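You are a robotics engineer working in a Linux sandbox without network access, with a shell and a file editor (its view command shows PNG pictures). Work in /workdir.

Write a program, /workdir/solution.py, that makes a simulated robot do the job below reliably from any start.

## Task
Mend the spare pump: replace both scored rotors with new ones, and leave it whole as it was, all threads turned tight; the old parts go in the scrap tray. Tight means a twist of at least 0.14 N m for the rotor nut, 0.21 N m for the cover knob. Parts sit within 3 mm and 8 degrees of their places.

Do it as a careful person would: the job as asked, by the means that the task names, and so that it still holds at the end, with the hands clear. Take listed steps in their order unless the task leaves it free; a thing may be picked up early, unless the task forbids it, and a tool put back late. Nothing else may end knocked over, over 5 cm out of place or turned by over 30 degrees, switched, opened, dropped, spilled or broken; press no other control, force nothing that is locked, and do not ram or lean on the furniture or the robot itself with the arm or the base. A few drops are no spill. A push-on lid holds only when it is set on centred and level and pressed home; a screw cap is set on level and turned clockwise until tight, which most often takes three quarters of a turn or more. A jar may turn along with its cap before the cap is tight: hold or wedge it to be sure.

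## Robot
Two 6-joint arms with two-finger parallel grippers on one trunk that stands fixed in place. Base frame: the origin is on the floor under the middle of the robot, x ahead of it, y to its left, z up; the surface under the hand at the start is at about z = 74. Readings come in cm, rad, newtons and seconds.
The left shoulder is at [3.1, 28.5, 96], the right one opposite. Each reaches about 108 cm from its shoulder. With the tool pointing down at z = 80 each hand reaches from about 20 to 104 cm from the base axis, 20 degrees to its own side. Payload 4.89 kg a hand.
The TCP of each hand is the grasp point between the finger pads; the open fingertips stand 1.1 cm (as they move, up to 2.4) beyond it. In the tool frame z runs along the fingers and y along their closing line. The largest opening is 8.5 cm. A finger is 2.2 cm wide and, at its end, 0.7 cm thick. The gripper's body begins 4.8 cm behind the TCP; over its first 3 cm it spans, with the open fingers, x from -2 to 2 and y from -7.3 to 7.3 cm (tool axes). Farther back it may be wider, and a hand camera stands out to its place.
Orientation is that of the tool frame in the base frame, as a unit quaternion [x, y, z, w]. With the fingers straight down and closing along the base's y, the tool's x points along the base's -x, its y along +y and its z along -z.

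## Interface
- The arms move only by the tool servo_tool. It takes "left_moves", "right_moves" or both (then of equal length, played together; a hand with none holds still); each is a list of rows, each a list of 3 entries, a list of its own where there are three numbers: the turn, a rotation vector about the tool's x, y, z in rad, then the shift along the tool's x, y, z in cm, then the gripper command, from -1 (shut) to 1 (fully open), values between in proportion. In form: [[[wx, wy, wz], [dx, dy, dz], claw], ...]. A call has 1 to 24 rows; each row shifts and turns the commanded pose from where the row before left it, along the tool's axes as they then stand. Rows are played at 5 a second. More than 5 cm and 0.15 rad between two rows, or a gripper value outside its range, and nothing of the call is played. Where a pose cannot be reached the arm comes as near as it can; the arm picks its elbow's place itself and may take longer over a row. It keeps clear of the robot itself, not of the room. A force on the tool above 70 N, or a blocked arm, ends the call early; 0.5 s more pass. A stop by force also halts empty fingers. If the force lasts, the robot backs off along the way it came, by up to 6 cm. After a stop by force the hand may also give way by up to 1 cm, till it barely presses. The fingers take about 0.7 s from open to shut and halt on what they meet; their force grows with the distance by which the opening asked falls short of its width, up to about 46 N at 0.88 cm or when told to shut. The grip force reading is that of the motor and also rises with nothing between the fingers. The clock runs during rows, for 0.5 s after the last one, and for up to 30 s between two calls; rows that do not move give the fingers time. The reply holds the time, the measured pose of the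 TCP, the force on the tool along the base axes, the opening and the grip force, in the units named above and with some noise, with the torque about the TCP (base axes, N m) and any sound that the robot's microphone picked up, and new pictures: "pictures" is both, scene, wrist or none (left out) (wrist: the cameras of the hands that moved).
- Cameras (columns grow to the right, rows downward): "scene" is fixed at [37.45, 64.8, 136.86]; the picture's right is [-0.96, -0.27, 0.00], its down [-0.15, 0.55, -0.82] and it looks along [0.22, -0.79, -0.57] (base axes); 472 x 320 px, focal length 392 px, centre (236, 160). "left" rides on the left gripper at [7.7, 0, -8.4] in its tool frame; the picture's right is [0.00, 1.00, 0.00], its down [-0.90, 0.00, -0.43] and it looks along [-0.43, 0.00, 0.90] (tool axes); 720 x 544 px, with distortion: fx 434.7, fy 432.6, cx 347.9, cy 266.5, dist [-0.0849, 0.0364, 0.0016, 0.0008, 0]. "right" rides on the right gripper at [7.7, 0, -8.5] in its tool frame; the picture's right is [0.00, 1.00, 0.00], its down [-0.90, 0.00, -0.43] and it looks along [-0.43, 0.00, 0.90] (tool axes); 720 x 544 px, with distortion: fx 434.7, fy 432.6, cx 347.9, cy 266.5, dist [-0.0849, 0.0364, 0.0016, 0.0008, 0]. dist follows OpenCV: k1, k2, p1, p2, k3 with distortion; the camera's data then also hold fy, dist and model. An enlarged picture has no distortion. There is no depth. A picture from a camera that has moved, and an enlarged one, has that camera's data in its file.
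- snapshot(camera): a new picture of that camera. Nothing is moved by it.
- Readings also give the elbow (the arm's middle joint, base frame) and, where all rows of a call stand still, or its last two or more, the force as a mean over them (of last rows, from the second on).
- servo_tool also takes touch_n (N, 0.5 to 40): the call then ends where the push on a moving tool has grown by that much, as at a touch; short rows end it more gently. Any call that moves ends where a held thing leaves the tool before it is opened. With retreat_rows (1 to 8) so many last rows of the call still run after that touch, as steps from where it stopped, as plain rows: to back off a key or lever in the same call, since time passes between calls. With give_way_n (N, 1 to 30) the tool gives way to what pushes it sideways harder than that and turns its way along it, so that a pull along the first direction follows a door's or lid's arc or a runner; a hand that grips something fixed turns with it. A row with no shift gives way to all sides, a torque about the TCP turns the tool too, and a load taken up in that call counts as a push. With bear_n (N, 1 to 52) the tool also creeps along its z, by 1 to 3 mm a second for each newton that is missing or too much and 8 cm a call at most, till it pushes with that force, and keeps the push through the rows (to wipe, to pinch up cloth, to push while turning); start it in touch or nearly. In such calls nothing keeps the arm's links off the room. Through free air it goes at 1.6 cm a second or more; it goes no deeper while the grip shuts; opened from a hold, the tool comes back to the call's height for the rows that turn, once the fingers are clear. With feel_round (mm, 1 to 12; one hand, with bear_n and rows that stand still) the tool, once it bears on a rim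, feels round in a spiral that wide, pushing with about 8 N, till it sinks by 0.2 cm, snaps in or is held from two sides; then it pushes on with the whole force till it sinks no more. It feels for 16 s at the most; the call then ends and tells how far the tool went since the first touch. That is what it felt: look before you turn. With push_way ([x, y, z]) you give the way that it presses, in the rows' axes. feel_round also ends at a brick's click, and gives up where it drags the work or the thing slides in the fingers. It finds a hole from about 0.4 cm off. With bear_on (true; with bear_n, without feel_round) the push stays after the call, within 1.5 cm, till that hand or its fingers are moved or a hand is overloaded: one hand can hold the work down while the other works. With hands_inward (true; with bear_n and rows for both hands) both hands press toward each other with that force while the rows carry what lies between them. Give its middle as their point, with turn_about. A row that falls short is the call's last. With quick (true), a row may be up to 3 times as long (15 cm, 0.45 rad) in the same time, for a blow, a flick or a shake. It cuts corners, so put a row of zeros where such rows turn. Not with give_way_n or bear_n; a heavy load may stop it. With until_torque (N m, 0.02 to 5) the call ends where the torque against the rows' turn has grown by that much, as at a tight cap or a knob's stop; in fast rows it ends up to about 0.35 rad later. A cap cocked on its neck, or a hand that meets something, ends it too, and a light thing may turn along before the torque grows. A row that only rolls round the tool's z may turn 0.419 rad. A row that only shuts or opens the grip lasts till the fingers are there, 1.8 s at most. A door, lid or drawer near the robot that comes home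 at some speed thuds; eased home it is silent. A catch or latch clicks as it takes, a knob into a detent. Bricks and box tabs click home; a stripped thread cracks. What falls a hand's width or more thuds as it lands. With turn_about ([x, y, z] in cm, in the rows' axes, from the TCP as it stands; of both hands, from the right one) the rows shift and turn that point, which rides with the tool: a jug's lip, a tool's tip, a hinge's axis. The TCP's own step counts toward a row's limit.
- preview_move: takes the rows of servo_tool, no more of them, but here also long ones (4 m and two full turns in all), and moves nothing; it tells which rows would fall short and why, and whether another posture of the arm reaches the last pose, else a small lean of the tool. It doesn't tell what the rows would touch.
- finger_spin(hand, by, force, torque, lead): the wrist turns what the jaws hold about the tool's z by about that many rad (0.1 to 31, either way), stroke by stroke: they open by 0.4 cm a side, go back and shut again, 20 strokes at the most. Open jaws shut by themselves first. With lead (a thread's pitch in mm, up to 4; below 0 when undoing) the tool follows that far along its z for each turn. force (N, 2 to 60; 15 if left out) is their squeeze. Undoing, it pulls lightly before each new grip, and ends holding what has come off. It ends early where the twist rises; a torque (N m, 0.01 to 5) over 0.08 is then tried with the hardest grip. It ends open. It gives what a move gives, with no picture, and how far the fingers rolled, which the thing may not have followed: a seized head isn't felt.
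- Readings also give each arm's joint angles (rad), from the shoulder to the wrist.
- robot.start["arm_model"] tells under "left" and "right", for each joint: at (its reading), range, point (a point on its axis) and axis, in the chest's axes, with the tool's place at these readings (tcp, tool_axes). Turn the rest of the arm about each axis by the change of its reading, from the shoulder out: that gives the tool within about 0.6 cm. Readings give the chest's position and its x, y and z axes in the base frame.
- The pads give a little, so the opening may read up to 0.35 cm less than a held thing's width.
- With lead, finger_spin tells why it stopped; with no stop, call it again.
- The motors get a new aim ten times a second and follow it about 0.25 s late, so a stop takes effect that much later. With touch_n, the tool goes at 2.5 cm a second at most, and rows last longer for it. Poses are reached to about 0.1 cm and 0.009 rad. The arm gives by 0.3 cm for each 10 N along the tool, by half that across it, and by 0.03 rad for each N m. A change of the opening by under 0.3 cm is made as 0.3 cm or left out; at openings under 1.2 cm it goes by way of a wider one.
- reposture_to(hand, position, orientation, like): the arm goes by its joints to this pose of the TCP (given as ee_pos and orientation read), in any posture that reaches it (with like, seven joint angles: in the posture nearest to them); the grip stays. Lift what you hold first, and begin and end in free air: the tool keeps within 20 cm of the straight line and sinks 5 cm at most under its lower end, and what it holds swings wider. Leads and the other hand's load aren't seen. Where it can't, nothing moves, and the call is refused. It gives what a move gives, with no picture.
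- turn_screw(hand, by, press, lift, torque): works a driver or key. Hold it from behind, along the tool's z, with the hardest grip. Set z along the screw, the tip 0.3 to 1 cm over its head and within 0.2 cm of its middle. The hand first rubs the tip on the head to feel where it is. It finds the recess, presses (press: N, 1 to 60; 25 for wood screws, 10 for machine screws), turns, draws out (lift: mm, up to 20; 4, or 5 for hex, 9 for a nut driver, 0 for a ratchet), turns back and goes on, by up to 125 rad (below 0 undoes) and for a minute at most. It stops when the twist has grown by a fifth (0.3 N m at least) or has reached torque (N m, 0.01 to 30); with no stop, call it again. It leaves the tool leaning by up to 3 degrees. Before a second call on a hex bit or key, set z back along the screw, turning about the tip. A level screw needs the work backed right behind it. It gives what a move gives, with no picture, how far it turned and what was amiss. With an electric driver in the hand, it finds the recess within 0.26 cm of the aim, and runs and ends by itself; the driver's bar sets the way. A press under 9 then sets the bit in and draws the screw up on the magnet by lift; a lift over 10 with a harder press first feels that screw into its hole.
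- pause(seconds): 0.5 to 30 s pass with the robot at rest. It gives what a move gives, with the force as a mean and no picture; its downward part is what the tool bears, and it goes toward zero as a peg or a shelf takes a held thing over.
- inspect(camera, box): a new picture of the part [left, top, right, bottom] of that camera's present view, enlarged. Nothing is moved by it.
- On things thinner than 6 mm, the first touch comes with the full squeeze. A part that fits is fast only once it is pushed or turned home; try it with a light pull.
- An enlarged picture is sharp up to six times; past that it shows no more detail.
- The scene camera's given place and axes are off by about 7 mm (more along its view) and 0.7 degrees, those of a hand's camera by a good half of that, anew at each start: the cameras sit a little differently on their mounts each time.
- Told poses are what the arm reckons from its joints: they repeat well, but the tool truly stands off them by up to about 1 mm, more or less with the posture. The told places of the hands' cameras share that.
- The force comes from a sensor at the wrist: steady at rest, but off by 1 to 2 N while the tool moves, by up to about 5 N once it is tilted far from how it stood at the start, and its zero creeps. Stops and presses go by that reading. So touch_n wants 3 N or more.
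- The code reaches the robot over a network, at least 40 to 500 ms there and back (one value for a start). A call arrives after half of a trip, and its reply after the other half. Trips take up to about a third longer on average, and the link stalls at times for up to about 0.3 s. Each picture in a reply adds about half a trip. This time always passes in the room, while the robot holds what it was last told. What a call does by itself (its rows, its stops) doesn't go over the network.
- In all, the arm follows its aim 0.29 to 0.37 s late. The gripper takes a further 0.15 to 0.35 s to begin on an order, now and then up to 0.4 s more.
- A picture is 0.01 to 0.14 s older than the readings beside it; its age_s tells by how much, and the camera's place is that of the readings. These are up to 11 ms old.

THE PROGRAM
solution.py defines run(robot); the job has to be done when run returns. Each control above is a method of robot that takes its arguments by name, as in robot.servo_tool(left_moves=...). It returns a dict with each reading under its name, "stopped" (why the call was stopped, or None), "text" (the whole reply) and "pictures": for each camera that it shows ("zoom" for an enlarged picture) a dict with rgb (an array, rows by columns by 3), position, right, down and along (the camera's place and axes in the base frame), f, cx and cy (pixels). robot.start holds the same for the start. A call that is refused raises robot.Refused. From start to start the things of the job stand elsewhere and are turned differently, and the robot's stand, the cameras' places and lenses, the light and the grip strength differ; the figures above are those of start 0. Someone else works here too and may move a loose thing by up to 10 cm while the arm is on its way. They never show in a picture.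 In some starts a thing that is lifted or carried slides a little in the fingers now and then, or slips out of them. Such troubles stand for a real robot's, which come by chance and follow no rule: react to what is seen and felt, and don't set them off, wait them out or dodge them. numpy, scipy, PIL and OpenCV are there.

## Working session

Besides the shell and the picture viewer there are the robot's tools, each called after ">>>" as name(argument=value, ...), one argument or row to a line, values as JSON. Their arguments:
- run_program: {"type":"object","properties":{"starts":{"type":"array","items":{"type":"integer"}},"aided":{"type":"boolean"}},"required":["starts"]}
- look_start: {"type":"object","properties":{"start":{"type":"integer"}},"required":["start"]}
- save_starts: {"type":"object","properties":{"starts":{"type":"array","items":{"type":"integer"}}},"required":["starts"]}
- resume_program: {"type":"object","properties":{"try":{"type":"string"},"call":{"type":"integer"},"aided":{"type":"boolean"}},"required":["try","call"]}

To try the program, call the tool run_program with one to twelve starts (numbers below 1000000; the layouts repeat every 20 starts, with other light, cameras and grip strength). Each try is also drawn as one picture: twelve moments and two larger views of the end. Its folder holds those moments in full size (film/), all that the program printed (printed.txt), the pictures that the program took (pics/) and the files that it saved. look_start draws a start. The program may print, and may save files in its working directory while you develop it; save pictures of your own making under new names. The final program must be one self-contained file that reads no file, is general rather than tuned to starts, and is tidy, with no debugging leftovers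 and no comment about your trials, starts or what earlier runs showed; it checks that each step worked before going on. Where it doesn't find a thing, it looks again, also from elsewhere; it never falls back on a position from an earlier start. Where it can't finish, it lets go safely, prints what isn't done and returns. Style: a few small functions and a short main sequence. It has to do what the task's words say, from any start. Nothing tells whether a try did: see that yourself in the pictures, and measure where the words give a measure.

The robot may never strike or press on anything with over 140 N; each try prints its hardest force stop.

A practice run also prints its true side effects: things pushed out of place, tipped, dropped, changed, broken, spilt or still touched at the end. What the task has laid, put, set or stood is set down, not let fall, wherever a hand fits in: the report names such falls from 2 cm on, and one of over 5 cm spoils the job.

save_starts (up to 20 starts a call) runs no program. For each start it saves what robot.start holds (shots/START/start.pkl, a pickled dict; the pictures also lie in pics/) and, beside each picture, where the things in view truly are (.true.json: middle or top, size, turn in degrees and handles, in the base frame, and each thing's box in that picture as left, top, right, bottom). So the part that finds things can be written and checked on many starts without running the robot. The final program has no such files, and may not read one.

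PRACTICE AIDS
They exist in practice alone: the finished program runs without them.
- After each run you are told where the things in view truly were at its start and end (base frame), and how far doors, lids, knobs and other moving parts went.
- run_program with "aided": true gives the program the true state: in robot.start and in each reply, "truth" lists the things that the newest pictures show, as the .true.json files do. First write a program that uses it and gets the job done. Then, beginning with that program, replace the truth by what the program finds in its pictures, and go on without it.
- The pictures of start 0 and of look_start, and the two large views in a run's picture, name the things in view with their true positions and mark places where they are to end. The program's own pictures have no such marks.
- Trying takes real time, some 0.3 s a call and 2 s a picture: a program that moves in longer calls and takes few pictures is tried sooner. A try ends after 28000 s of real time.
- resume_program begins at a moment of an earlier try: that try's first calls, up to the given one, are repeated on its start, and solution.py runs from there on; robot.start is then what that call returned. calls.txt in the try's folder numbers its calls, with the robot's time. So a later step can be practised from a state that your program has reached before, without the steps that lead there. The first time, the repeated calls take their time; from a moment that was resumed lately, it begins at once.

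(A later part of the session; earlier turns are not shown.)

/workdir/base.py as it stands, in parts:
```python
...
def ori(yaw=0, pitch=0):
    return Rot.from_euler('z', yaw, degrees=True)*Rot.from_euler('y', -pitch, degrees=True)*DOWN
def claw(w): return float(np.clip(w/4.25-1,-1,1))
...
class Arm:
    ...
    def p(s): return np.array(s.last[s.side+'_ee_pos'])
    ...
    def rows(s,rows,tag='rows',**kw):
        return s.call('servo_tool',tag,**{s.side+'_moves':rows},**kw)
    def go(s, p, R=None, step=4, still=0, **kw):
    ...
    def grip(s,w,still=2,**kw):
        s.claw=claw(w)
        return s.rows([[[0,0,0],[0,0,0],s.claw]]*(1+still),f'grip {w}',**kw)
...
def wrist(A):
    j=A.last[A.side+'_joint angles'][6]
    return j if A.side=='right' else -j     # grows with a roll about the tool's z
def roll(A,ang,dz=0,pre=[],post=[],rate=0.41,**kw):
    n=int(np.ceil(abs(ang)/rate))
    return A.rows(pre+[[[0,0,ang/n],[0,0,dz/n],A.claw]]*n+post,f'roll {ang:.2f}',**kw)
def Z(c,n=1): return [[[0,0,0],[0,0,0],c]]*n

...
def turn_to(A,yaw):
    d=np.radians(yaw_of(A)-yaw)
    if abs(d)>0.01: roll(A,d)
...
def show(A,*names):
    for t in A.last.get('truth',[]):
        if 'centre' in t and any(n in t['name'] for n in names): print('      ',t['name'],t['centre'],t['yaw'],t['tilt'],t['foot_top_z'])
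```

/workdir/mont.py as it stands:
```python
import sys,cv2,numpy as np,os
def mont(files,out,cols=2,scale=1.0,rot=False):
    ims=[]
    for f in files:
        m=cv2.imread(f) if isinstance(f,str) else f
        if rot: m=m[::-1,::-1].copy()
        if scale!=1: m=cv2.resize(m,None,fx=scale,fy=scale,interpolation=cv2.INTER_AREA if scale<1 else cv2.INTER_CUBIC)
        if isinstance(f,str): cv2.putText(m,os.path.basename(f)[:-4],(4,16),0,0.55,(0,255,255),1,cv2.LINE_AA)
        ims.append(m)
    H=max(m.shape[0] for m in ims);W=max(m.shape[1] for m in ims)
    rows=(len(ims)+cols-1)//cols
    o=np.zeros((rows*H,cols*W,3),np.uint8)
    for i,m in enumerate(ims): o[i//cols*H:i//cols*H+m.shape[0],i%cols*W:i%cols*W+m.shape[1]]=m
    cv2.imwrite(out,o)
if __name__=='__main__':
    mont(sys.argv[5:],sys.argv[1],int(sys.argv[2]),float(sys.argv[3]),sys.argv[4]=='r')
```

>>> resume_program(
  try="005_start0",
  call=93,
  aided=true,
)

```text
start 0: the program ran to its end; ended at 752 s after 95 calls; force stops 0; side effects: none; picture: runs/006_start0/film.png
truly, at the start (base frame, cm): new rotor middle [49.4, 18.1, 75.8], turned -159.0 degrees; new rotor middle [68.9, 14.5, 75.8], turned -166.0 degrees; pump cover middle [71.5, 0.5, 83.3], turned -90.0 degrees; cover knob middle [71.5, 7.3, 84.5], turned -90.0 degrees; cover knob middle [71.5, -6.3, 84.5], turned -90.0 degrees; scrap tray top [67.4, -28.2, 74.4], turned -117.0 degrees; scrap tray middle [67.4, -28.2, 75.5], turned -117.0 degrees
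truly, at the end (base frame, cm): new rotor middle [49.4, 18.1, 75.8], turned -159.0 degrees; new rotor middle [68.9, 14.5, 75.8], turned -166.0 degrees; pump cover middle [45.2, -5.0, 75.5], turned -90.0 degrees; rotor nut middle [71.5, 2.7, 84.3], turned 97.0 degrees; rotor nut middle [55.1, -14.0, 74.6], turned -120.0 degrees; cover knob middle [55.0, 8.0, 76.2], turned -89.0 degrees; cover knob middle [55.2, 1.2, 76.2], turned -105.0 degrees; scored rotor middle [71.5, 2.7, 81.1], turned 0.0 degrees; scored rotor middle [67.5, -31.4, 76.2], turned -90.0 degrees; pump leaflet middle [93.8, 5.0, 87.3], turned -85.0 degrees; scrap tray middle [67.4, -28.3, 75.5], turned -117.0 degrees
 [74.4, 78.0]
 719.5 r grip 3.8                     p[ 67.4  -30.96  79.2 ] e[-0.34 -0.12  0.34] F[ 0.1 -0.5  0.9] T[0.06 0.01 0.06] gap 3.81 gf 0.2  
 721.0 r go [ 67.4 -31.   90. ]       p[ 67.41 -30.97  90.02] e[0.23 0.23 0.11] F[ 0.6 -0.6  0.7] T[0.1  0.08 0.02] gap 3.81 gf 0.0  
 723.8 r go [71.5   2.75 90.  ]       p[71.5   2.82 89.87] e[ 0.11 -0.   -0.11] F[ 0.1 -0.2  0.9] T[0.05 0.01 0.03] gap 3.81 gf 0.0  
 727.0 r go [71.5   2.75 84.1 ]       p[71.52  2.72 84.15] e[ 0.11 -0.11  0.  ] F[ 0.1 -0.3  1.1] T[0.06 0.04 0.06] gap 3.81 gf 0.2  
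 729.1 r grip 0                       p[71.51  2.76 84.14] e[ 0.11 -0.11  0.  ] F[0.2 2.5 1.3] T[-0.02  0.17  0.06] gap 2.49 gf 46.3  
 731.7 r go [71.5   2.75 90.  ]       p[71.57  2.73 89.17] e[-0.34  0.   -0.  ] F[ 0.  -0.3  0.3] T[0.04 0.   0.01] gap 0.0 gf 35.2 stopped in row 11 (right hand): the held thing left the tool; the commanded pose is now the measured one ['stopped in row 11 (right hand): the held thing left the tool; the commanded pose is now the measured one']
       scored rotor [71.5, 2.7, 81.1] 0.0 0 [79.3, 82.9]
       scored rotor [67.5, -31.0, 76.2] -90.0 0 [74.4, 78.0]
 734.3 r go [ 67.4 -25.   90. ]       p[ 67.39 -25.08  89.94] e[-0.34 -0.11  0.11] F[ 0.2 -0.3  0.7] T[0.03 0.05 0.03] gap 0.0 gf 35.1  
 735.8 r go [ 67.4 -25.   81. ]       p[ 67.46 -24.97  81.06] e[ 0.23  0.   -0.  ] F[ 0.2 -0.7  0.8] T[0.11 0.03 0.06] gap 0.0 gf 34.8  
 739.9 r go [ 67.4 -25.   78. ]       p[ 67.39 -25.    78.02] e[ 0.23  0.   -0.  ] F[ 0.1 -0.8  1.2] T[0.1  0.   0.06] gap 0.0 gf 35.3  
       scored rotor [71.5, 2.7, 81.1] 0.0 0 [79.3, 82.9]
       scored rotor [67.5, -31.0, 76.2] -90.0 0 [74.4, 78.0]
 742.0 r grip 3.8                     p[ 67.38 -25.01  78.02] e[ 0.23  0.   -0.  ] F[ 0.5 -0.8  1.4] T[0.13 0.06 0.06] gap 3.81 gf 0.0  
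 743.5 r go [ 67.4 -25.   90. ]       p[ 67.47 -24.98  89.96] e[ 0.23 -0.11  0.  ] F[ 0.5 -0.8  0.4] T[0.13 0.08 0.  ] gap 3.81 gf 0.0  
 745.9 r go [71.5  0.5 90. ]          p[71.55  0.5  89.88] e[-0.34  0.   -0.23] F[ 0.9 -0.2  1. ] T[0.04 0.13 0.04] gap 3.81 gf 0.0  
 748.0 r go [69.   0.5 93. ]          p[69.09  0.5  93.02] e[ 0.25 25.18 -0.06] F[ 1.  -1.6  0.2] T[ 0.2   0.13 -0.07] gap 3.81 gf 0.0  
 750.5 r go [66.   0.5 90. ]          p[65.98  0.48 90.06] e[  0.14 -20.04   0.14] F[0.3 0.5 1. ] T[-0.06  0.09  0.02] gap 3.81 gf 0.1  
 752.4 r go [69.   0.5 95. ]          p[68.98  0.52 94.89] e[-0.11  0.   -0.23] F[-0.1  0.1  0.7] T[ 0.   -0.03  0.02] gap 3.81 gf 0.1
```

```bash
cd /workdir; cat runs/006*/printed.txt | cut -c1-150; ls runs/006*/pics/*.png | xargs -n1 basename | tr '\n' ' '
```

```text
 513.4 r go [71.5  -1.75 90.  ]       p[71.47 -1.82 89.98] e[-0.11  0.23  0.  ] F[-0.3 -0.2  0.3] T[ 0.04 -0.04  0.05] gap 3.44 gf 0.2  
 516.1 r go [71.5  -1.75 85.45]       p[71.5  -1.84 85.46] e[-0.11  0.23  0.  ] F[ 0.2 -0.1  1.4] T[0.   0.04 0.04] gap 3.44 gf 0.0  
 518.7 r roll 2.52                    p[71.48 -1.85 85.44] e[-144.83    0.07    0.22] F[-0.2  0.2  1. ] T[-0.02 -0.03  0.07] gap 3.16 gf 0.2  
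 523.4 r roll -5.80                   p[71.49 -1.69 85.59] e[-172.66    0.11   -0.12] F[0.5 0.8 1. ] T[0.02 0.05 0.  ] gap 2.21 gf 46.2  
 524.9 r pull                         p[71.5  -1.69 85.59] e[-172.55    0.23   -0.01] F[ 1.   3.3 -3.4] T[0.08 0.03 0.  ] gap 2.21 gf 45.9  
 526.0 r back                         p[71.5  -1.69 85.59] e[-172.55    0.23   -0.01] F[0.1 2.6 0.8] T[0.08 0.07 0.01] gap 2.21 gf 46.4  
 530.5 r roll 5.79                    p[71.5  -1.75 85.55] e[-144.36   -0.04   -0.11] F[ 0.  -0.3  1.4] T[ 0.04 -0.01  0.04] gap 3.25 gf 0.0  
 535.2 r roll -5.80                   p[71.46 -1.73 85.7 ] e[-172.55    0.24    0.1 ] F[-0.7  3.6 -1.2] T[-0.01 -0.03  0.01] gap 2.21 gf 46.0  
 536.6 r pull                         p[71.46 -1.73 85.7 ] e[-172.32    0.23   -0.02] F[ 0.9  3.9 -5.3] T[ 0.02 -0.01  0.  ] gap 2.21 gf 46.1  
 537.7 r back                         p[71.46 -1.73 85.7 ] e[-172.32    0.35    0.09] F[-0.2  3.2 -1.4] T[0.06 0.03 0.01] gap 2.21 gf 46.0  
 542.6 r roll 5.80                    p[71.47 -1.78 85.73] e[-144.72    0.14    0.07] F[ 0.8 -0.3  1.2] T[0.07 0.12 0.03] gap 3.16 gf 0.0  
 547.1 r roll -5.80                   p[71.44 -1.72 85.87] e[-172.55   -0.1     0.24] F[-3.5  1.2  1.5] T[0.28 0.05 0.01] gap 2.21 gf 45.3  
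 548.6 r pull                         p[71.45 -1.72 85.87] e[-171.98    0.14    0.33] F[-2.1  2.3 -4.5] T[ 0.15 -0.04  0.02] gap 2.21 gf 45.6  
 549.7 r back                         p[71.45 -1.72 85.87] e[-171.98    0.02    0.34] F[-0.7  2.9  0.8] T[ 0.11 -0.02  0.01] gap 2.21 gf 45.4  
 554.1 r roll 5.81                    p[71.47 -1.76 85.85] e[-144.98    0.11   -0.03] F[ 0.2 -0.1  1. ] T[0.01 0.04 0.03] gap 3.16 gf 0.1  
 558.7 r roll -5.80                   p[71.45 -1.71 85.99] e[-172.78    0.02    0.34] F[-0.3  2.9  0.3] T[ 0.09 -0.02  0.02] gap 2.16 gf 45.6  
 560.2 r pull                         p[71.45 -1.71 85.99] e[-172.78    0.02    0.34] F[ 0.9  4.  -3.6] T[ 0.07 -0.03  0.01] gap 2.16 gf 46.0  
 561.2 r back                         p[71.45 -1.71 85.99] e[-172.66    0.02    0.34] F[0.1 3.2 0. ] T[0.09 0.06 0.02] gap 2.16 gf 45.8  
 565.7 r roll 5.79                    p[71.47 -1.73 86.05] e[-144.72    0.     -0.  ] F[-0.2 -0.3  0.9] T[ 0.04 -0.01  0.04] gap 3.16 gf 0.1  
 570.5 r roll -5.80                   p[71.47 -1.72 86.15] e[-172.55    0.01    0.11] F[0.1 3.2 0.7] T[-0.06  0.07  0.02] gap 2.21 gf 45.6  
 572.0 r pull                         p[71.47 -1.72 86.15] e[-172.43    0.01    0.11] F[ 1.1  4.1 -5.1] T[-0.01 -0.01  0.02] gap 2.21 gf 45.8  
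 573.1 r back                         p[71.47 -1.72 86.15] e[-172.43    0.02    0.23] F[-0.3  3.3  0.4] T[-0.03  0.05  0.03] gap 2.21 gf 45.3  
 577.4 r roll 5.80                    p[71.45 -1.79 86.16] e[-144.72    0.22   -0.07] F[ 0.  -0.8  0.8] T[0.12 0.   0.05] gap 3.16 gf 0.1  
 582.1 r roll -5.80                   p[71.44 -1.74 86.29] e[-172.55    0.14    0.34] F[-2.8  0.7 -0.4] T[0.19 0.04 0.02] gap 2.21 gf 46.0  
 583.6 r pull                         p[71.44 -1.75 86.29] e[-172.32    0.26    0.44] F[-2.   1.7 -4.6] T[0.3  0.03 0.04] gap 2.21 gf 45.7  
 584.7 r back                         p[71.44 -1.75 86.29] e[-172.32    0.26    0.44] F[-2.6  1.4 -0.6] T[0.24 0.11 0.07] gap 2.21 gf 46.3  
 589.7 r roll 5.80                    p[71.5  -1.76 86.3 ] e[-145.09    0.14    0.07] F[ 0.4 -0.6  1.3] T[0.09 0.05 0.04] gap 3.16 gf 0.1  
 594.4 r roll -5.80                   p[71.48 -1.75 86.47] e[-172.78    0.11   -0.12] F[0.2 0.1 0.2] T[0.04 0.07 0.02] gap 2.21 gf 45.9  
 595.9 r pull                         p[71.48 -1.75 86.76] e[-172.66    0.11   -0.12] F[ 0.  -0.3  0.2] T[0.06 0.02 0.04] gap 2.21 gf 45.6  
 596.9 r go [71.48 -1.75 90.76]       p[71.48 -1.76 90.73] e[-172.66    0.11   -0.12] F[ 0.1 -0.3  0.7] T[0.03 0.01 0.02] gap 2.21 gf 46.0  
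       rotor nut [71.5, 2.7, 83.6] -90.0 0 [82.9, 84.2]
       rotor nut [71.5, -1.8, 88.7] 67.0 0 [88.0, 89.3]
 599.5 r roll 3.27                    p[71.5  -1.75 90.76] e[ 0.23 -0.11 -0.11] F[-0.1 -0.6  0.4] T[ 0.1  -0.01  0.03] gap 2.21 gf 46.1  
 601.6 r go [ 55. -14.  90.]          p[ 54.9  -13.9   89.98] e[-0.34  0.11  0.11] F[ 0.3 -0.8  0.1] T[0.11 0.08 0.03] gap 2.21 gf 46.0  
 603.1 r go [ 55. -14.  78.]          p[ 55.03 -14.06  78.  ] e[0.23 0.   0.11] F[-0.2 -0.4  1.1] T[ 0.04 -0.03  0.05] gap 2.21 gf 45.6  
 605.8 r go [ 55. -14.  76.]          p[ 55.03 -13.96  76.7 ] e[0.11 0.   0.11] F[-0.1 -0.4  1.6] T[ 0.05 -0.03  0.05] gap 2.21 gf 45.9 stopped in row
       rotor nut [55.1, -14.0, 74.7] -120.0 0 [74.0, 75.3]
 608.0 r grip 3.6                     p[ 55.03 -13.96  76.69] e[0.11 0.   0.11] F[-0.5 -0.4  1.4] T[ 0.06 -0.06  0.06] gap 3.56 gf 0.0  
 609.7 r go [ 55. -14.  90.]          p[ 54.98 -13.97  89.99] e[-0.46 -0.12  0.11] F[0.3 0.2 0.9] T[-0.04  0.06  0.01] gap 3.56 gf 0.0  
       rotor nut [55.1, -14.0, 74.6] -120.0 0 [74.0, 75.3]
 611.9 r go [71.5   2.75 90.  ]       p[71.39  2.82 89.83] e[ 0.12  0.34 -0.34] F[ 0.5 -0.8  1.1] T[0.1  0.06 0.05] gap 3.56 gf 0.1  
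 614.6 r go [71.5   2.75 85.45]       p[71.61  2.74 85.47] e[ 0.11 -0.34  0.  ] F[ 0.  -0.6  1.5] T[0.09 0.01 0.04] gap 3.56 gf 0.1  
 617.1 r roll 2.47                    p[71.61  2.73 85.49] e[-141.36   -0.04   -0.11] F[ 0.2 -0.7  1. ] T[0.11 0.02 0.03] gap 3.16 gf 0.1  
 621.7 r roll -5.80                   p[71.53  2.8  85.59] e[-168.86   -0.22    0.14] F[-1.8  1.7  0.5] T[0.09 0.07 0.01] gap 2.21 gf 46.0  
 623.2 r pull                         p[71.54  2.8  85.6 ] e[-168.86   -0.09    0.24] F[-0.2  2.5 -5.2] T[ 0.13 -0.01  0.01] gap 2.21 gf 45.8  
 624.3 r back                         p[71.54  2.8  85.6 ] e[-168.86   -0.09    0.24] F[-0.8  1.7 -1.4] T[0.15 0.07 0.01] gap 2.21 gf 46.1  
 628.8 r roll 5.81                    p[71.59  2.7  85.63] e[-141.93   -0.18    0.18] F[ 0.  -0.1  0.8] T[0.01 0.03 0.03] gap 3.16 gf 0.1  
 633.5 r roll -5.80                   p[71.51  2.79 85.74] e[-169.79   -0.1     0.12] F[-2.8 -0.2 -0.2] T[-0.05  0.17  0.01] gap 2.21 gf 45.7  
 635.0 r pull                         p[71.51  2.79 85.74] e[-169.45   -0.11    0.01] F[-2.8  1.9 -4.3] T[-0.06  0.06  0.05] gap 2.21 gf 45.4  
 636.1 r back                         p[71.51  2.79 85.74] e[-169.45   -0.23    0.02] F[-3.5  1.8 -0.7] T[-0.09  0.11  0.05] gap 2.21 gf 45.9  
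 641.2 r roll 5.80                    p[71.62  2.71 85.79] e[-141.93   -0.07   -0.22] F[ 0.1 -0.6  1.6] T[0.1  0.01 0.03] gap 3.16 gf 0.1  
 645.7 r roll -5.80                   p[71.55  2.8  85.89] e[-169.56   -0.11    0.01] F[-0.2  1.3  0.9] T[0.06 0.01 0.01] gap 2.16 gf 45.8  
 647.1 r pull                         p[71.55  2.8  85.89] e[-169.45   -0.11    0.01] F[ 0.9  3.7 -5. ] T[ 0.09 -0.03  0.02] gap 2.16 gf 46.0  
 648.2 r back                         p[71.55  2.8  85.89] e[-169.45   -0.11    0.01] F[ 0.   3.4 -1.3] T[0.06 0.01 0.02] gap 2.16 gf 46.5  
 653.1 r roll 5.80                    p[71.59  2.72 85.94] e[-141.72   -0.15   -0.07] F[-0.1 -0.4  1.2] T[ 0.05 -0.02  0.04] gap 3.16 gf 0.1  
 658.0 r roll -5.80                   p[71.51  2.78 86.06] e[-169.22   -0.33    0.15] F[-0.7  2.8  0.3] T[ 0.   -0.03  0.01] gap 2.21 gf 45.8  
 659.5 r pull                         p[71.52  2.78 86.06] e[-169.09   -0.23    0.02] F[ 0.9  4.1 -5.3] T[-0.04 -0.03  0.02] gap 2.21 gf 45.9  
 660.5 r back                         p[71.52  2.78 86.06] e[-169.09   -0.23    0.02] F[-0.5  3.1  0.6] T[-0.03  0.05  0.03] gap 2.21 gf 45.6  
 665.0 r roll 5.80                    p[71.56  2.7  86.09] e[-141.93   -0.15   -0.07] F[ 0.1 -0.3  1. ] T[0.04 0.   0.05] gap 3.16 gf 0.1  
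 669.5 r roll -5.80                   p[71.52  2.81 86.23] e[-169.56    0.11   -0.01] F[-3.8  1.2  1.8] T[0.02 0.02 0.01] gap 2.21 gf 45.7  
 671.0 r pull                         p[71.52  2.81 86.23] e[-169.44    0.22   -0.14] F[-2.2  1.8 -4. ] T[-0.01  0.04  0.02] gap 2.21 gf 46.0  
 672.0 r back                         p[71.52  2.81 86.23] e[-169.33    0.22   -0.14] F[-3.5  1.   2.3] T[-0.05  0.09  0.04] gap 2.21 gf 45.6  
 676.9 r roll 5.80                    p[71.58  2.7  86.25] e[-141.83   -0.22    0.07] F[ 0.7 -0.6  1.5] T[0.09 0.1  0.03] gap 3.16 gf 0.1  
 681.6 r roll -5.80                   p[71.53  2.79 86.4 ] e[-169.67    0.1    -0.12] F[-3.5 -0.6  2.3] T[0.01 0.02 0.01] gap 2.21 gf 45.3  
 683.1 r pull                         p[71.52  2.79 86.4 ] e[-169.22   -0.24   -0.09] F[-2.9  1.5 -2.1] T[0.09 0.09 0.  ] gap 2.21 gf 46.1  
 684.4 r go [71.52  2.79 90.4 ]       p[71.58  2.72 90.7 ] e[-169.45   -0.46    0.04] F[ 0.3 -0.8  1.6] T[0.11 0.05 0.02] gap 0.0 gf 37.1 stopped in r
       rotor nut [71.5, 2.7, 84.3] 99.0 0 [83.6, 84.9]
       rotor nut [55.1, -14.0, 74.6] -120.0 0 [74.0, 75.3]
 687.2 r roll 3.33                    p[71.6   2.72 90.71] e[ 0.11 -0.34 -0.11] F[ 0.8 -0.4  1.1] T[0.06 0.13 0.02] gap 0.0 gf 36.8  
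 689.6 r go [ 55. -20.  90.]          p[ 54.99 -19.99  89.89] e[ 0.12 -0.34  0.23] F[ 0.3 -0.3  1.2] T[0.05 0.05 0.04] gap 0.0 gf 36.9  
 691.1 r go [ 55. -20.  78.]          p[ 54.92 -19.99  77.99] e[ 0.11  0.11 -0.  ] F[ 0.4 -0.5  1.1] T[0.09 0.05 0.05] gap 0.0 gf 36.9  
 694.0 r go [ 55. -20.  76.]          p[ 55.05 -20.03  76.37] e[ 0.11  0.   -0.  ] F[ 0.2 -0.5  1.9] T[0.09 0.02 0.04] gap 0.0 gf 37.0 stopped in row 
       rotor nut [55.1, -14.0, 74.6] -120.0 0 [74.0, 75.3]
 696.2 r grip 3.6                     p[ 55.05 -20.03  76.37] e[-0.46  0.   -0.  ] F[ 0.1 -0.7  1.1] T[0.1  0.01 0.03] gap 3.61 gf 0.0  
 697.9 r go [ 55. -20.  90.]          p[ 55.02 -20.01  89.99] e[ 0.11  0.11 -0.  ] F[0.6 0.  0.9] T[0.01 0.09 0.03] gap 3.61 gf 0.1  
       rotor nut [55.1, -14.0, 74.6] -120.0 0 [74.0, 75.3]
 700.3 r go [71.5  0.5 90. ]          p[71.46  0.64 89.95] e[ 0.11 -0.   -0.34] F[ 0.2 -0.5  1.2] T[0.07 0.01 0.03] gap 3.61 gf 0.0  
 701.8 r go [71.5  -1.75 90.  ]       p[71.56 -1.75 90.03] e[0.11 0.   0.34] F[ 0.8 -0.5  0.8] T[0.05 0.13 0.04] gap 3.61 gf 0.0  
 705.0 r go [71.5  -1.75 84.1 ]       p[71.47 -1.83 84.14] e[ 0.11 -0.11 -0.23] F[ 0.  -0.3  1.4] T[0.07 0.   0.04] gap 3.61 gf 0.0  
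 707.0 r grip 0                       p[71.47 -1.75 84.07] e[-0.34 -0.11 -0.  ] F[0.3 2.5 1.4] T[0.17 0.06 0.02] gap 2.49 gf 45.8  
 710.3 r go [71.5  -1.75 90.  ]       p[71.48 -1.84 89.94] e[0.23 0.   0.11] F[ 0.4 -0.4 -2.7] T[0.08 0.06 0.02] gap 2.49 gf 45.2  
       scored rotor [71.5, 2.7, 81.1] 0.0 0 [79.3, 82.9]
       scored rotor [71.5, -1.9, 87.0] -90.0 1 [85.1, 88.8]
 712.9 r go [ 67.4 -31.   90. ]       p[ 67.4  -30.97  90.13] e[ 0.23  0.23 -0.34] F[ 0.3 -0.1 -2.6] T[0.01 0.06 0.03] gap 2.49 gf 45.8  
 714.4 r go [ 67.4 -31.   81. ]       p[ 67.44 -30.93  80.98] e[-0.34 -0.23 -0.23] F[ 0.6 -0.5 -2.2] T[0.08 0.08 0.05] gap 2.49 gf 45.3  
 717.5 r go [ 67.4 -31.   78. ]       p[ 67.49 -30.95  79.18] e[-0.34 -0.12  0.23] F[ 0.6 -0.2 -1.3] T[0.01 0.01 0.08] gap 2.49 gf 45.6 stopped in row
       scored rotor [71.5, 2.7, 81.1] 0.0 0 [79.3, 82.9]
       scored rotor [67.5, -31.0, 76.2] -90.0 0 [74.4, 78.0]
 719.5 r grip 3.8                     p[ 67.4  -30.96  79.2 ] e[-0.34 -0.12  0.34] F[ 0.1 -0.5  0.9] T[0.06 0.01 0.06] gap 3.81 gf 0.2  
 721.0 r go [ 67.4 -31.   90. ]       p[ 67.41 -30.97  90.02] e[0.23 0.23 0.11] F[ 0.6 -0.6  0.7] T[0.1  0.08 0.02] gap 3.81 gf 0.0  
 723.8 r go [71.5   2.75 90.  ]       p[71.5   2.82 89.87] e[ 0.11 -0.   -0.11] F[ 0.1 -0.2  0.9] T[0.05 0.01 0.03] gap 3.81 gf 0.0  
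 727.0 r go [71.5   2.75 84.1 ]       p[71.52  2.72 84.15] e[ 0.11 -0.11  0.  ] F[ 0.1 -0.3  1.1] T[0.06 0.04 0.06] gap 3.81 gf 0.2  
 729.1 r grip 0                       p[71.51  2.76 84.14] e[ 0.11 -0.11  0.  ] F[0.2 2.5 1.3] T[-0.02  0.17  0.06] gap 2.49 gf 46.3  
 731.7 r go [71.5   2.75 90.  ]       p[71.57  2.73 89.17] e[-0.34  0.   -0.  ] F[ 0.  -0.3  0.3] T[0.04 0.   0.01] gap 0.0 gf 35.2 stopped in row 11 
       scored rotor [71.5, 2.7, 81.1] 0.0 0 [79.3, 82.9]
       scored rotor [67.5, -31.0, 76.2] -90.0 0 [74.4, 78.0]
 734.3 r go [ 67.4 -25.   90. ]       p[ 67.39 -25.08  89.94] e[-0.34 -0.11  0.11] F[ 0.2 -0.3  0.7] T[0.03 0.05 0.03] gap 0.0 gf 35.1  
 735.8 r go [ 67.4 -25.   81. ]       p[ 67.46 -24.97  81.06] e[ 0.23  0.   -0.  ] F[ 0.2 -0.7  0.8] T[0.11 0.03 0.06] gap 0.0 gf 34.8  
 739.9 r go [ 67.4 -25.   78. ]       p[ 67.39 -25.    78.02] e[ 0.23  0.   -0.  ] F[ 0.1 -0.8  1.2] T[0.1  0.   0.06] gap 0.0 gf 35.3  
       scored rotor [71.5, 2.7, 81.1] 0.0 0 [79.3, 82.9]
       scored rotor [67.5, -31.0, 76.2] -90.0 0 [74.4, 78.0]
 742.0 r grip 3.8                     p[ 67.38 -25.01  78.02] e[ 0.23  0.   -0.  ] F[ 0.5 -0.8  1.4] T[0.13 0.06 0.06] gap 3.81 gf 0.0  
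 743.5 r go [ 67.4 -25.   90. ]       p[ 67.47 -24.98  89.96] e[ 0.23 -0.11  0.  ] F[ 0.5 -0.8  0.4] T[0.13 0.08 0.  ] gap 3.81 gf 0.0  
 745.9 r go [71.5  0.5 90. ]          p[71.55  0.5  89.88] e[-0.34  0.   -0.23] F[ 0.9 -0.2  1. ] T[0.04 0.13 0.04] gap 3.81 gf 0.0  
 748.0 r go [69.   0.5 93. ]          p[69.09  0.5  93.02] e[ 0.25 25.18 -0.06] F[ 1.  -1.6  0.2] T[ 0.2   0.13 -0.07] gap 3.81 gf 0.0  
 750.5 r go [66.   0.5 90. ]          p[65.98  0.48 90.06] e[  0.14 -20.04   0.14] F[0.3 0.5 1. ] T[-0.06  0.09  0.02] gap 3.81 gf 0.1  
 752.4 r go [69.   0.5 95. ]          p[68.98  0.52 94.89] e[-0.11  0.   -0.23] F[-0.1  0.1  0.7] T[ 0.   -0.03  0.02] gap 3.81 gf 0.1  
118_right.png 120_right.png 150_right.png 155_right.png 157_right.png 158_right.png 159_right.png 185_right.png 189_right.png 191_right.png 192_right.png 193_zoom.png 195_right.png 198_right.png 201_right.png 203_right.png 205_right.png 207_right.png 210_right.png 212_right.png 214_right.png 215_zoom.png 216_right.png 217_zoom.png 218_right.png 219_zoom.png 
```

```bash
cd /workdir; P=runs/006_start0/pics; python3 mont.py v/a.png 2 1 n $P/215_zoom.png $P/217_zoom.png $P/219_zoom.png $P/198_right.png $P/150_right.png $P/157_right.png; grep -n "683.1\|752.4" runs/006_start0/calls.txt
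```

```text
154:154 683.1 s servo_tool
188:188 752.4 s servo_tool
```

View /workdir/v/a.png

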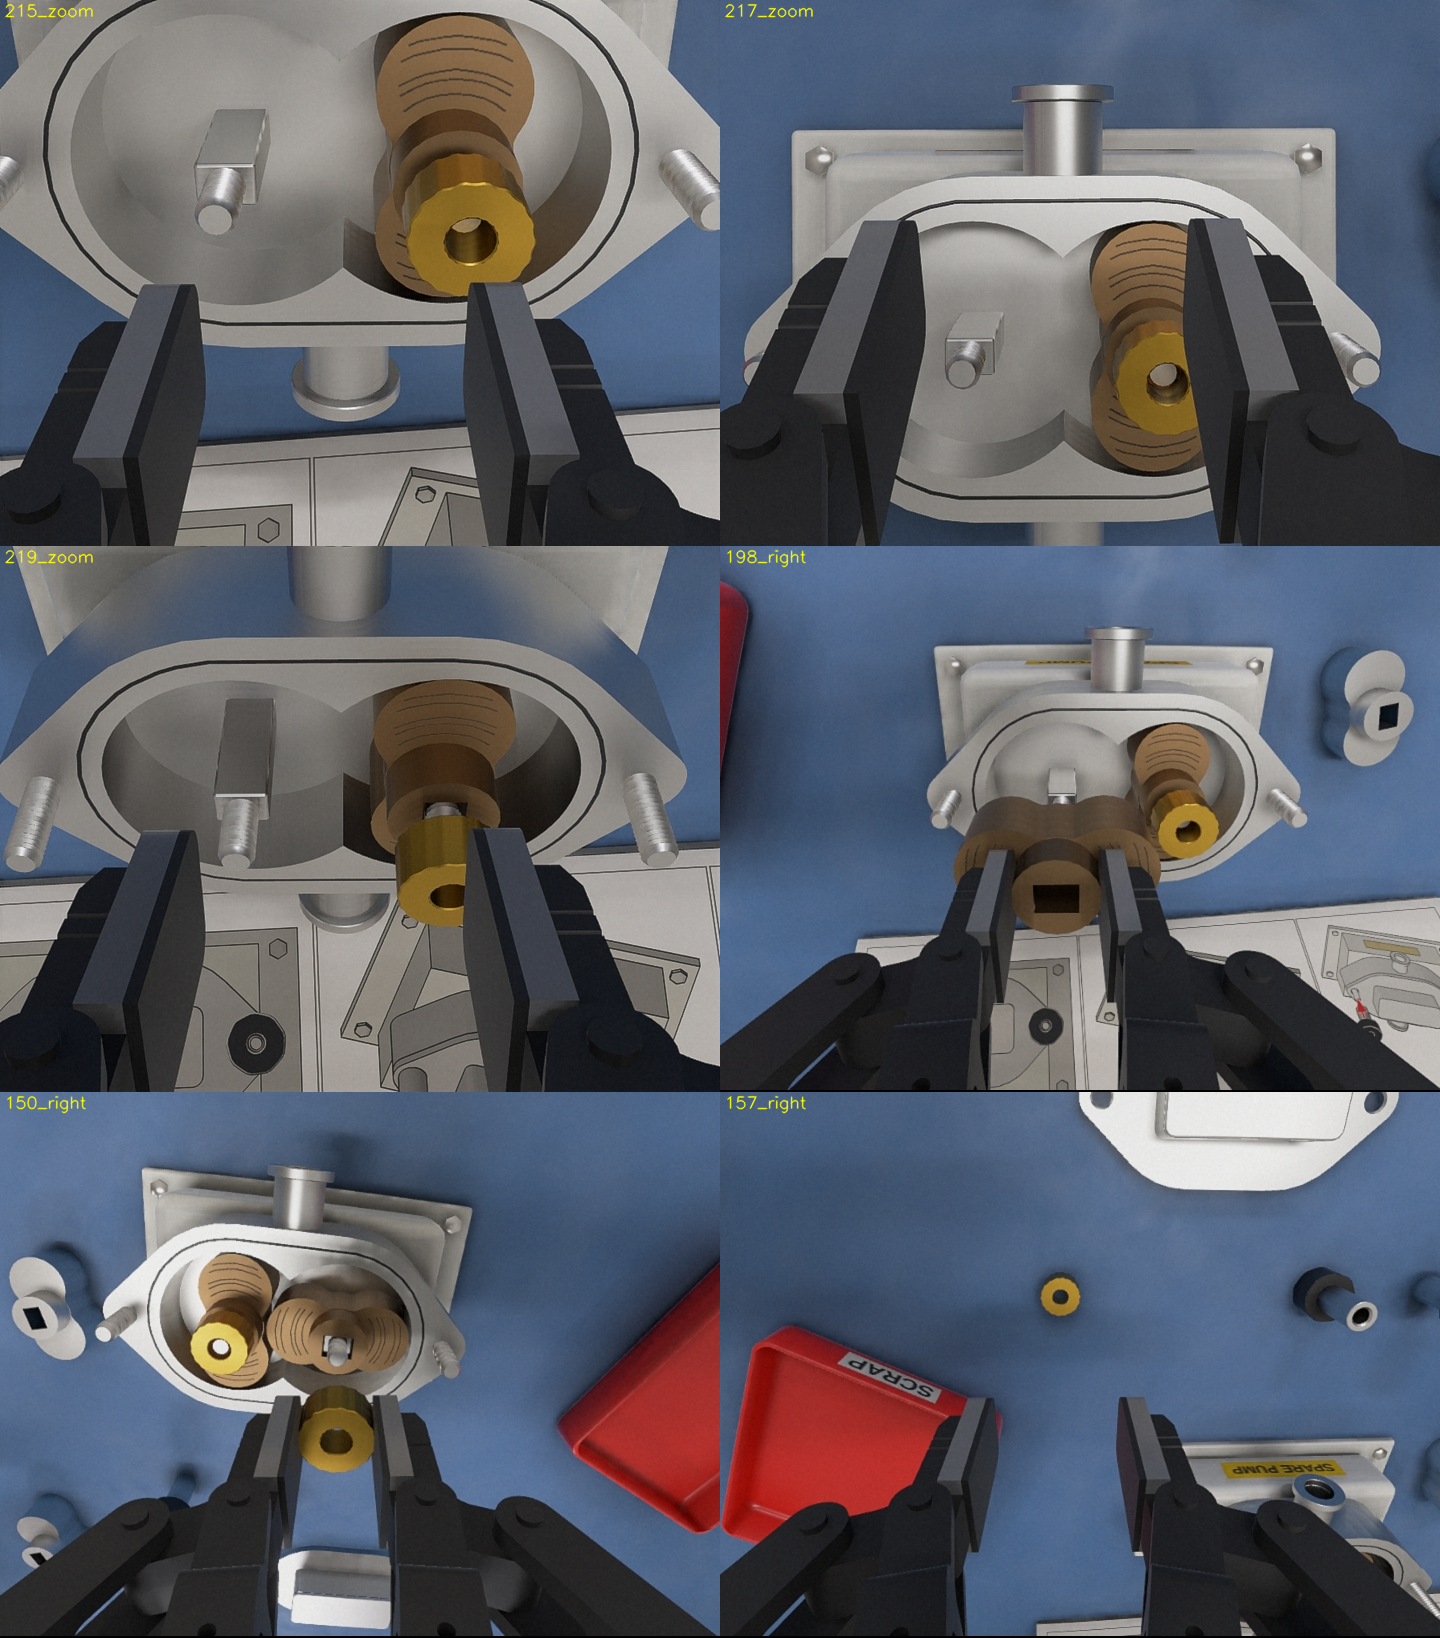

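```bash
cd /workdir; cat >> base.py <<'EOF'

def unscrew(A,w,pitch):
    for k in range(9):
        A.claw=claw(w+1.0)
        roll(A,2.9-wrist(A),pre=Z(A.claw))
        A.claw=-1
        roll(A,-5.8,-5.8/6.283*pitch,pre=Z(-1))
        z=A.p[2]
        A.rows([[[0,0,0],[0,0,-0.25],-1]]+Z(-1,2),'pull')
        if A.p[2]>z+0.14: return
        A.rows([[[0,0,0],[0,0,0.25],-1]],'back')
def fine(A,p,R,n=3,tol=0.04):
    A.go(p,R)
    for i in range(n):
        if np.abs(A.p-p)[:2].max()<tol: break
        A.go(p,R)
EOF
cat > solution.py <<'EOF'
import sys; sys.path.insert(0,'/workdir')
from base import *
def run(robot):
    L=Arm(robot,'left',claw(4.5))
    R=Arm(robot,'right',claw(3.4))
    y,yy=2.75,-20
    R.go([71.5,y,90],ori(0))
    R.go([71.5,y,86.15],ori(0),step=1,touch_n=8)
    unscrew(R,2.2,0.1)
    R.go(R.p+[0,0,4],pictures='wrist'); show(R,'nut')
    turn_to(R,0)
    R.go([55,yy,90],ori(0))
    R.go([55,yy,78],ori(0))
    R.go([55,yy,76],ori(0),step=0.2,touch_n=4)
    R.grip(3.6)
    R.go([55,yy,90],ori(0),pictures='wrist'); show(R,'nut')
    y,yy=2.75,-25
    R.go([71.5,y,90],ori(0))
    R.go([71.5,y,84.1],ori(0),step=1,touch_n=8,pictures='wrist')
    R.grip(0)
    R.go([71.5,y,90],ori(0),step=0.5,pictures='wrist'); show(R,'scored')
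    R.go([67.4,yy,90],ori(0))
    R.go([67.4,yy,81],ori(0))
    R.go([67.4,yy,78],ori(0),step=0.2,touch_n=5,pictures='wrist'); show(R,'scored')
    R.grip(3.8)
    R.go([67.4,yy,95],ori(0),pictures='wrist')
    R.go([55,-30,100],ori(0))
    for (x,y,a),(ty,ta) in zip(((49.4,18.1,21),(68.9,14.5,14)),((-1.75,90),(2.75,0))):
        L.go([x,y,92],ori(a),pictures='wrist')
        fine(L,[x,y,81],ori(a))
        L.go([x,y,78.8],ori(a),step=0.5,touch_n=8,pictures='wrist')
        L.grip(0,pictures='wrist')
        L.go([x,y,92],ori(a),pictures='wrist'); show(L,'new')
        L.go([71.5,ty,92],ori(ta),pictures='wrist'); show(L,'new')
        fine(L,[71.5,ty,89.5],ori(ta))
        L.go([71.5,ty,83.8],ori(ta),step=0.25,touch_n=6,pictures='wrist'); show(L,'new')
        if L.p[2]>84.4:
            L.rows(Z(-1,5),'feel',bear_n=10,feel_round=3,pictures='wrist'); show(L,'new')
            L.go([L.p[0],L.p[1],83.8],ori(ta),step=0.25,touch_n=6,pictures='wrist'); show(L,'new')
        L.grip(3.6)
        L.go([71.5,ty,92],ori(ta),pictures='wrist'); show(L,'new')
    L.go([55,25,100],ori(0))
EOF
```

```text
(no output)
```

>>> resume_program(
  try="006_start0",
  call=188,
  aided=true,
)

```text
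start 0: the program ran to its end; ended at 859 s after 50 calls; force stops 0; side effects: none; picture: runs/007_start0/film.png
truly, at the start (base frame, cm): new rotor middle [49.4, 18.1, 75.8], turned -159.0 degrees; new rotor middle [68.9, 14.5, 75.8], turned -166.0 degrees; pump cover middle [71.5, 0.5, 83.3], turned -90.0 degrees; cover knob middle [71.5, 7.3, 84.5], turned -90.0 degrees; cover knob middle [71.5, -6.3, 84.5], turned -90.0 degrees; scrap tray top [67.4, -28.2, 74.4], turned -117.0 degrees; scrap tray middle [67.4, -28.2, 75.5], turned -117.0 degrees
truly, at the end (base frame, cm): new rotor middle [71.5, -1.8, 81.1], turned -90.0 degrees; new rotor middle [71.5, 2.8, 81.1], turned 180.0 degrees; pump cover middle [45.2, -5.0, 75.5], turned -90.0 degrees; rotor nut middle [55.0, -20.1, 74.6], turned -122.0 degrees; rotor nut middle [55.1, -14.0, 74.6], turned -120.0 degrees; cover knob middle [55.0, 8.0, 76.2], turned -89.0 degrees; cover knob middle [55.2, 1.2, 76.2], turned -105.0 degrees; scored rotor middle [67.4, -25.0, 76.2], turned 0.0 degrees; scored rotor middle [67.5, -31.4, 76.2], turned -90.0 degrees; scrap tray top [67.4, -28.3, 74.4], turned -117.0 degrees; scrap tray middle [67.4, -28.3, 75.5], turned -117.0 degrees
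02] e[13.89  0.01  0.11] F[-1.4 -0.3 -0.3] T[ 0.03 -0.18 -0.01] gap 3.61 gf 0.0  
 836.2 l go [68.9 14.5 81. ]          p[68.97 14.48 81.02] e[13.89  0.01  0.11] F[-1.1 -0.1 -0.2] T[ 0.   -0.13 -0.02] gap 3.61 gf 0.1  
 837.3 l go [68.9 14.5 81. ]          p[68.85 14.46 81.01] e[14.25 -0.04 -0.34] F[-1.1 -0.3 -0.3] T[ 0.05 -0.14 -0.02] gap 3.61 gf 0.0  
 839.2 l go [68.9 14.5 78.8]          p[68.87 14.52 78.74] e[13.78  0.14  0.21] F[-1.3 -0.5 -0.7] T[ 0.06 -0.17 -0.01] gap 3.61 gf 0.0  
 841.4 l grip 0                       p[68.84 14.53 78.82] e[13.89  0.01  0.11] F[-1.7  0.2  1.1] T[ 0.05 -0.18  0.  ] gap 2.49 gf 45.9  
 843.2 l go [68.9 14.5 92. ]          p[68.91 14.52 91.9 ] e[13.89  0.13  0.1 ] F[-1.3 -0.1 -3.6] T[ 0.   -0.13 -0.03] gap 2.49 gf 46.3  
       new rotor [71.5, -1.8, 81.1] -90.0 0 [79.3, 82.9]
       new rotor [69.0, 14.5, 88.9] -166.0 0 [87.1, 90.7]
 845.0 l go [71.5   2.75 92.  ]       p[71.57  2.74 92.08] e[ 0.   -0.11 -0.  ] F[-1.   0.  -4.2] T[-0.01 -0.1  -0.01] gap 2.49 gf 45.7  
       new rotor [71.5, -1.8, 81.1] -90.0 0 [79.3, 82.9]
       new rotor [71.6, 2.7, 89.1] 180.0 0 [87.2, 90.9]
 846.2 l go [71.5   2.75 89.5 ]       p[71.49  2.7  89.49] e[ 0.   -0.11 -0.  ] F[-1.  -0.1 -4.1] T[ 0.01 -0.13 -0.02] gap 2.49 gf 45.9  
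 847.2 l go [71.5   2.75 89.5 ]       p[71.48  2.72 89.48] e[ 0.  0. -0.] F[-1.3  0.  -4.1] T[-0.01 -0.17 -0.02] gap 2.49 gf 45.7  
 852.8 l go [71.5   2.75 83.8 ]       p[71.45  2.79 84.13] e[ 0.   -0.11 -0.  ] F[-1.1 -0.6 -2.6] T[ 0.06 -0.1   0.  ] gap 2.49 gf 45.8 stopped in row 23 (left hand): the force on the tool changed by as much as was asked; the commanded pose now lies on the row's line, as far along as the tool got ["stopped in row 23 (left hand): the force on the tool changed by as much as was asked; the commanded pose now lies on the row's line, as far along as the tool got"]
       new rotor [71.5, -1.8, 81.1] -90.0 0 [79.3, 82.9]
       new rotor [71.5, 2.8, 81.1] 180.0 0 [79.3, 82.9]
 854.8 l grip 3.6                     p[71.45  2.79 84.13] e[ 0.  0. -0.] F[-0.9 -0.2 -0.8] T[ 0.03 -0.1  -0.01] gap 3.61 gf 0.0  
 856.1 l go [71.5   2.75 92.  ]       p[71.55  2.75 92.03] e[ 0.    0.23 -0.23] F[-1.  -0.1 -1. ] T[-0.01 -0.11 -0.03] gap 3.61 gf 0.1  
       new rotor [71.5, -1.8, 81.1] -90.0 0 [79.3, 82.9]
       new rotor [71.5, 2.8, 81.1] 180.0 0 [79.3, 82.9]
 858.7 l go [ 55.  25. 100.]          p[54.88 24.93 99.95] e[-0.   -0.11 -0.11] F[-0.7 -0.5 -0.8] T[ 0.08 -0.08 -0.02] gap 3.61 gf 0.0
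```

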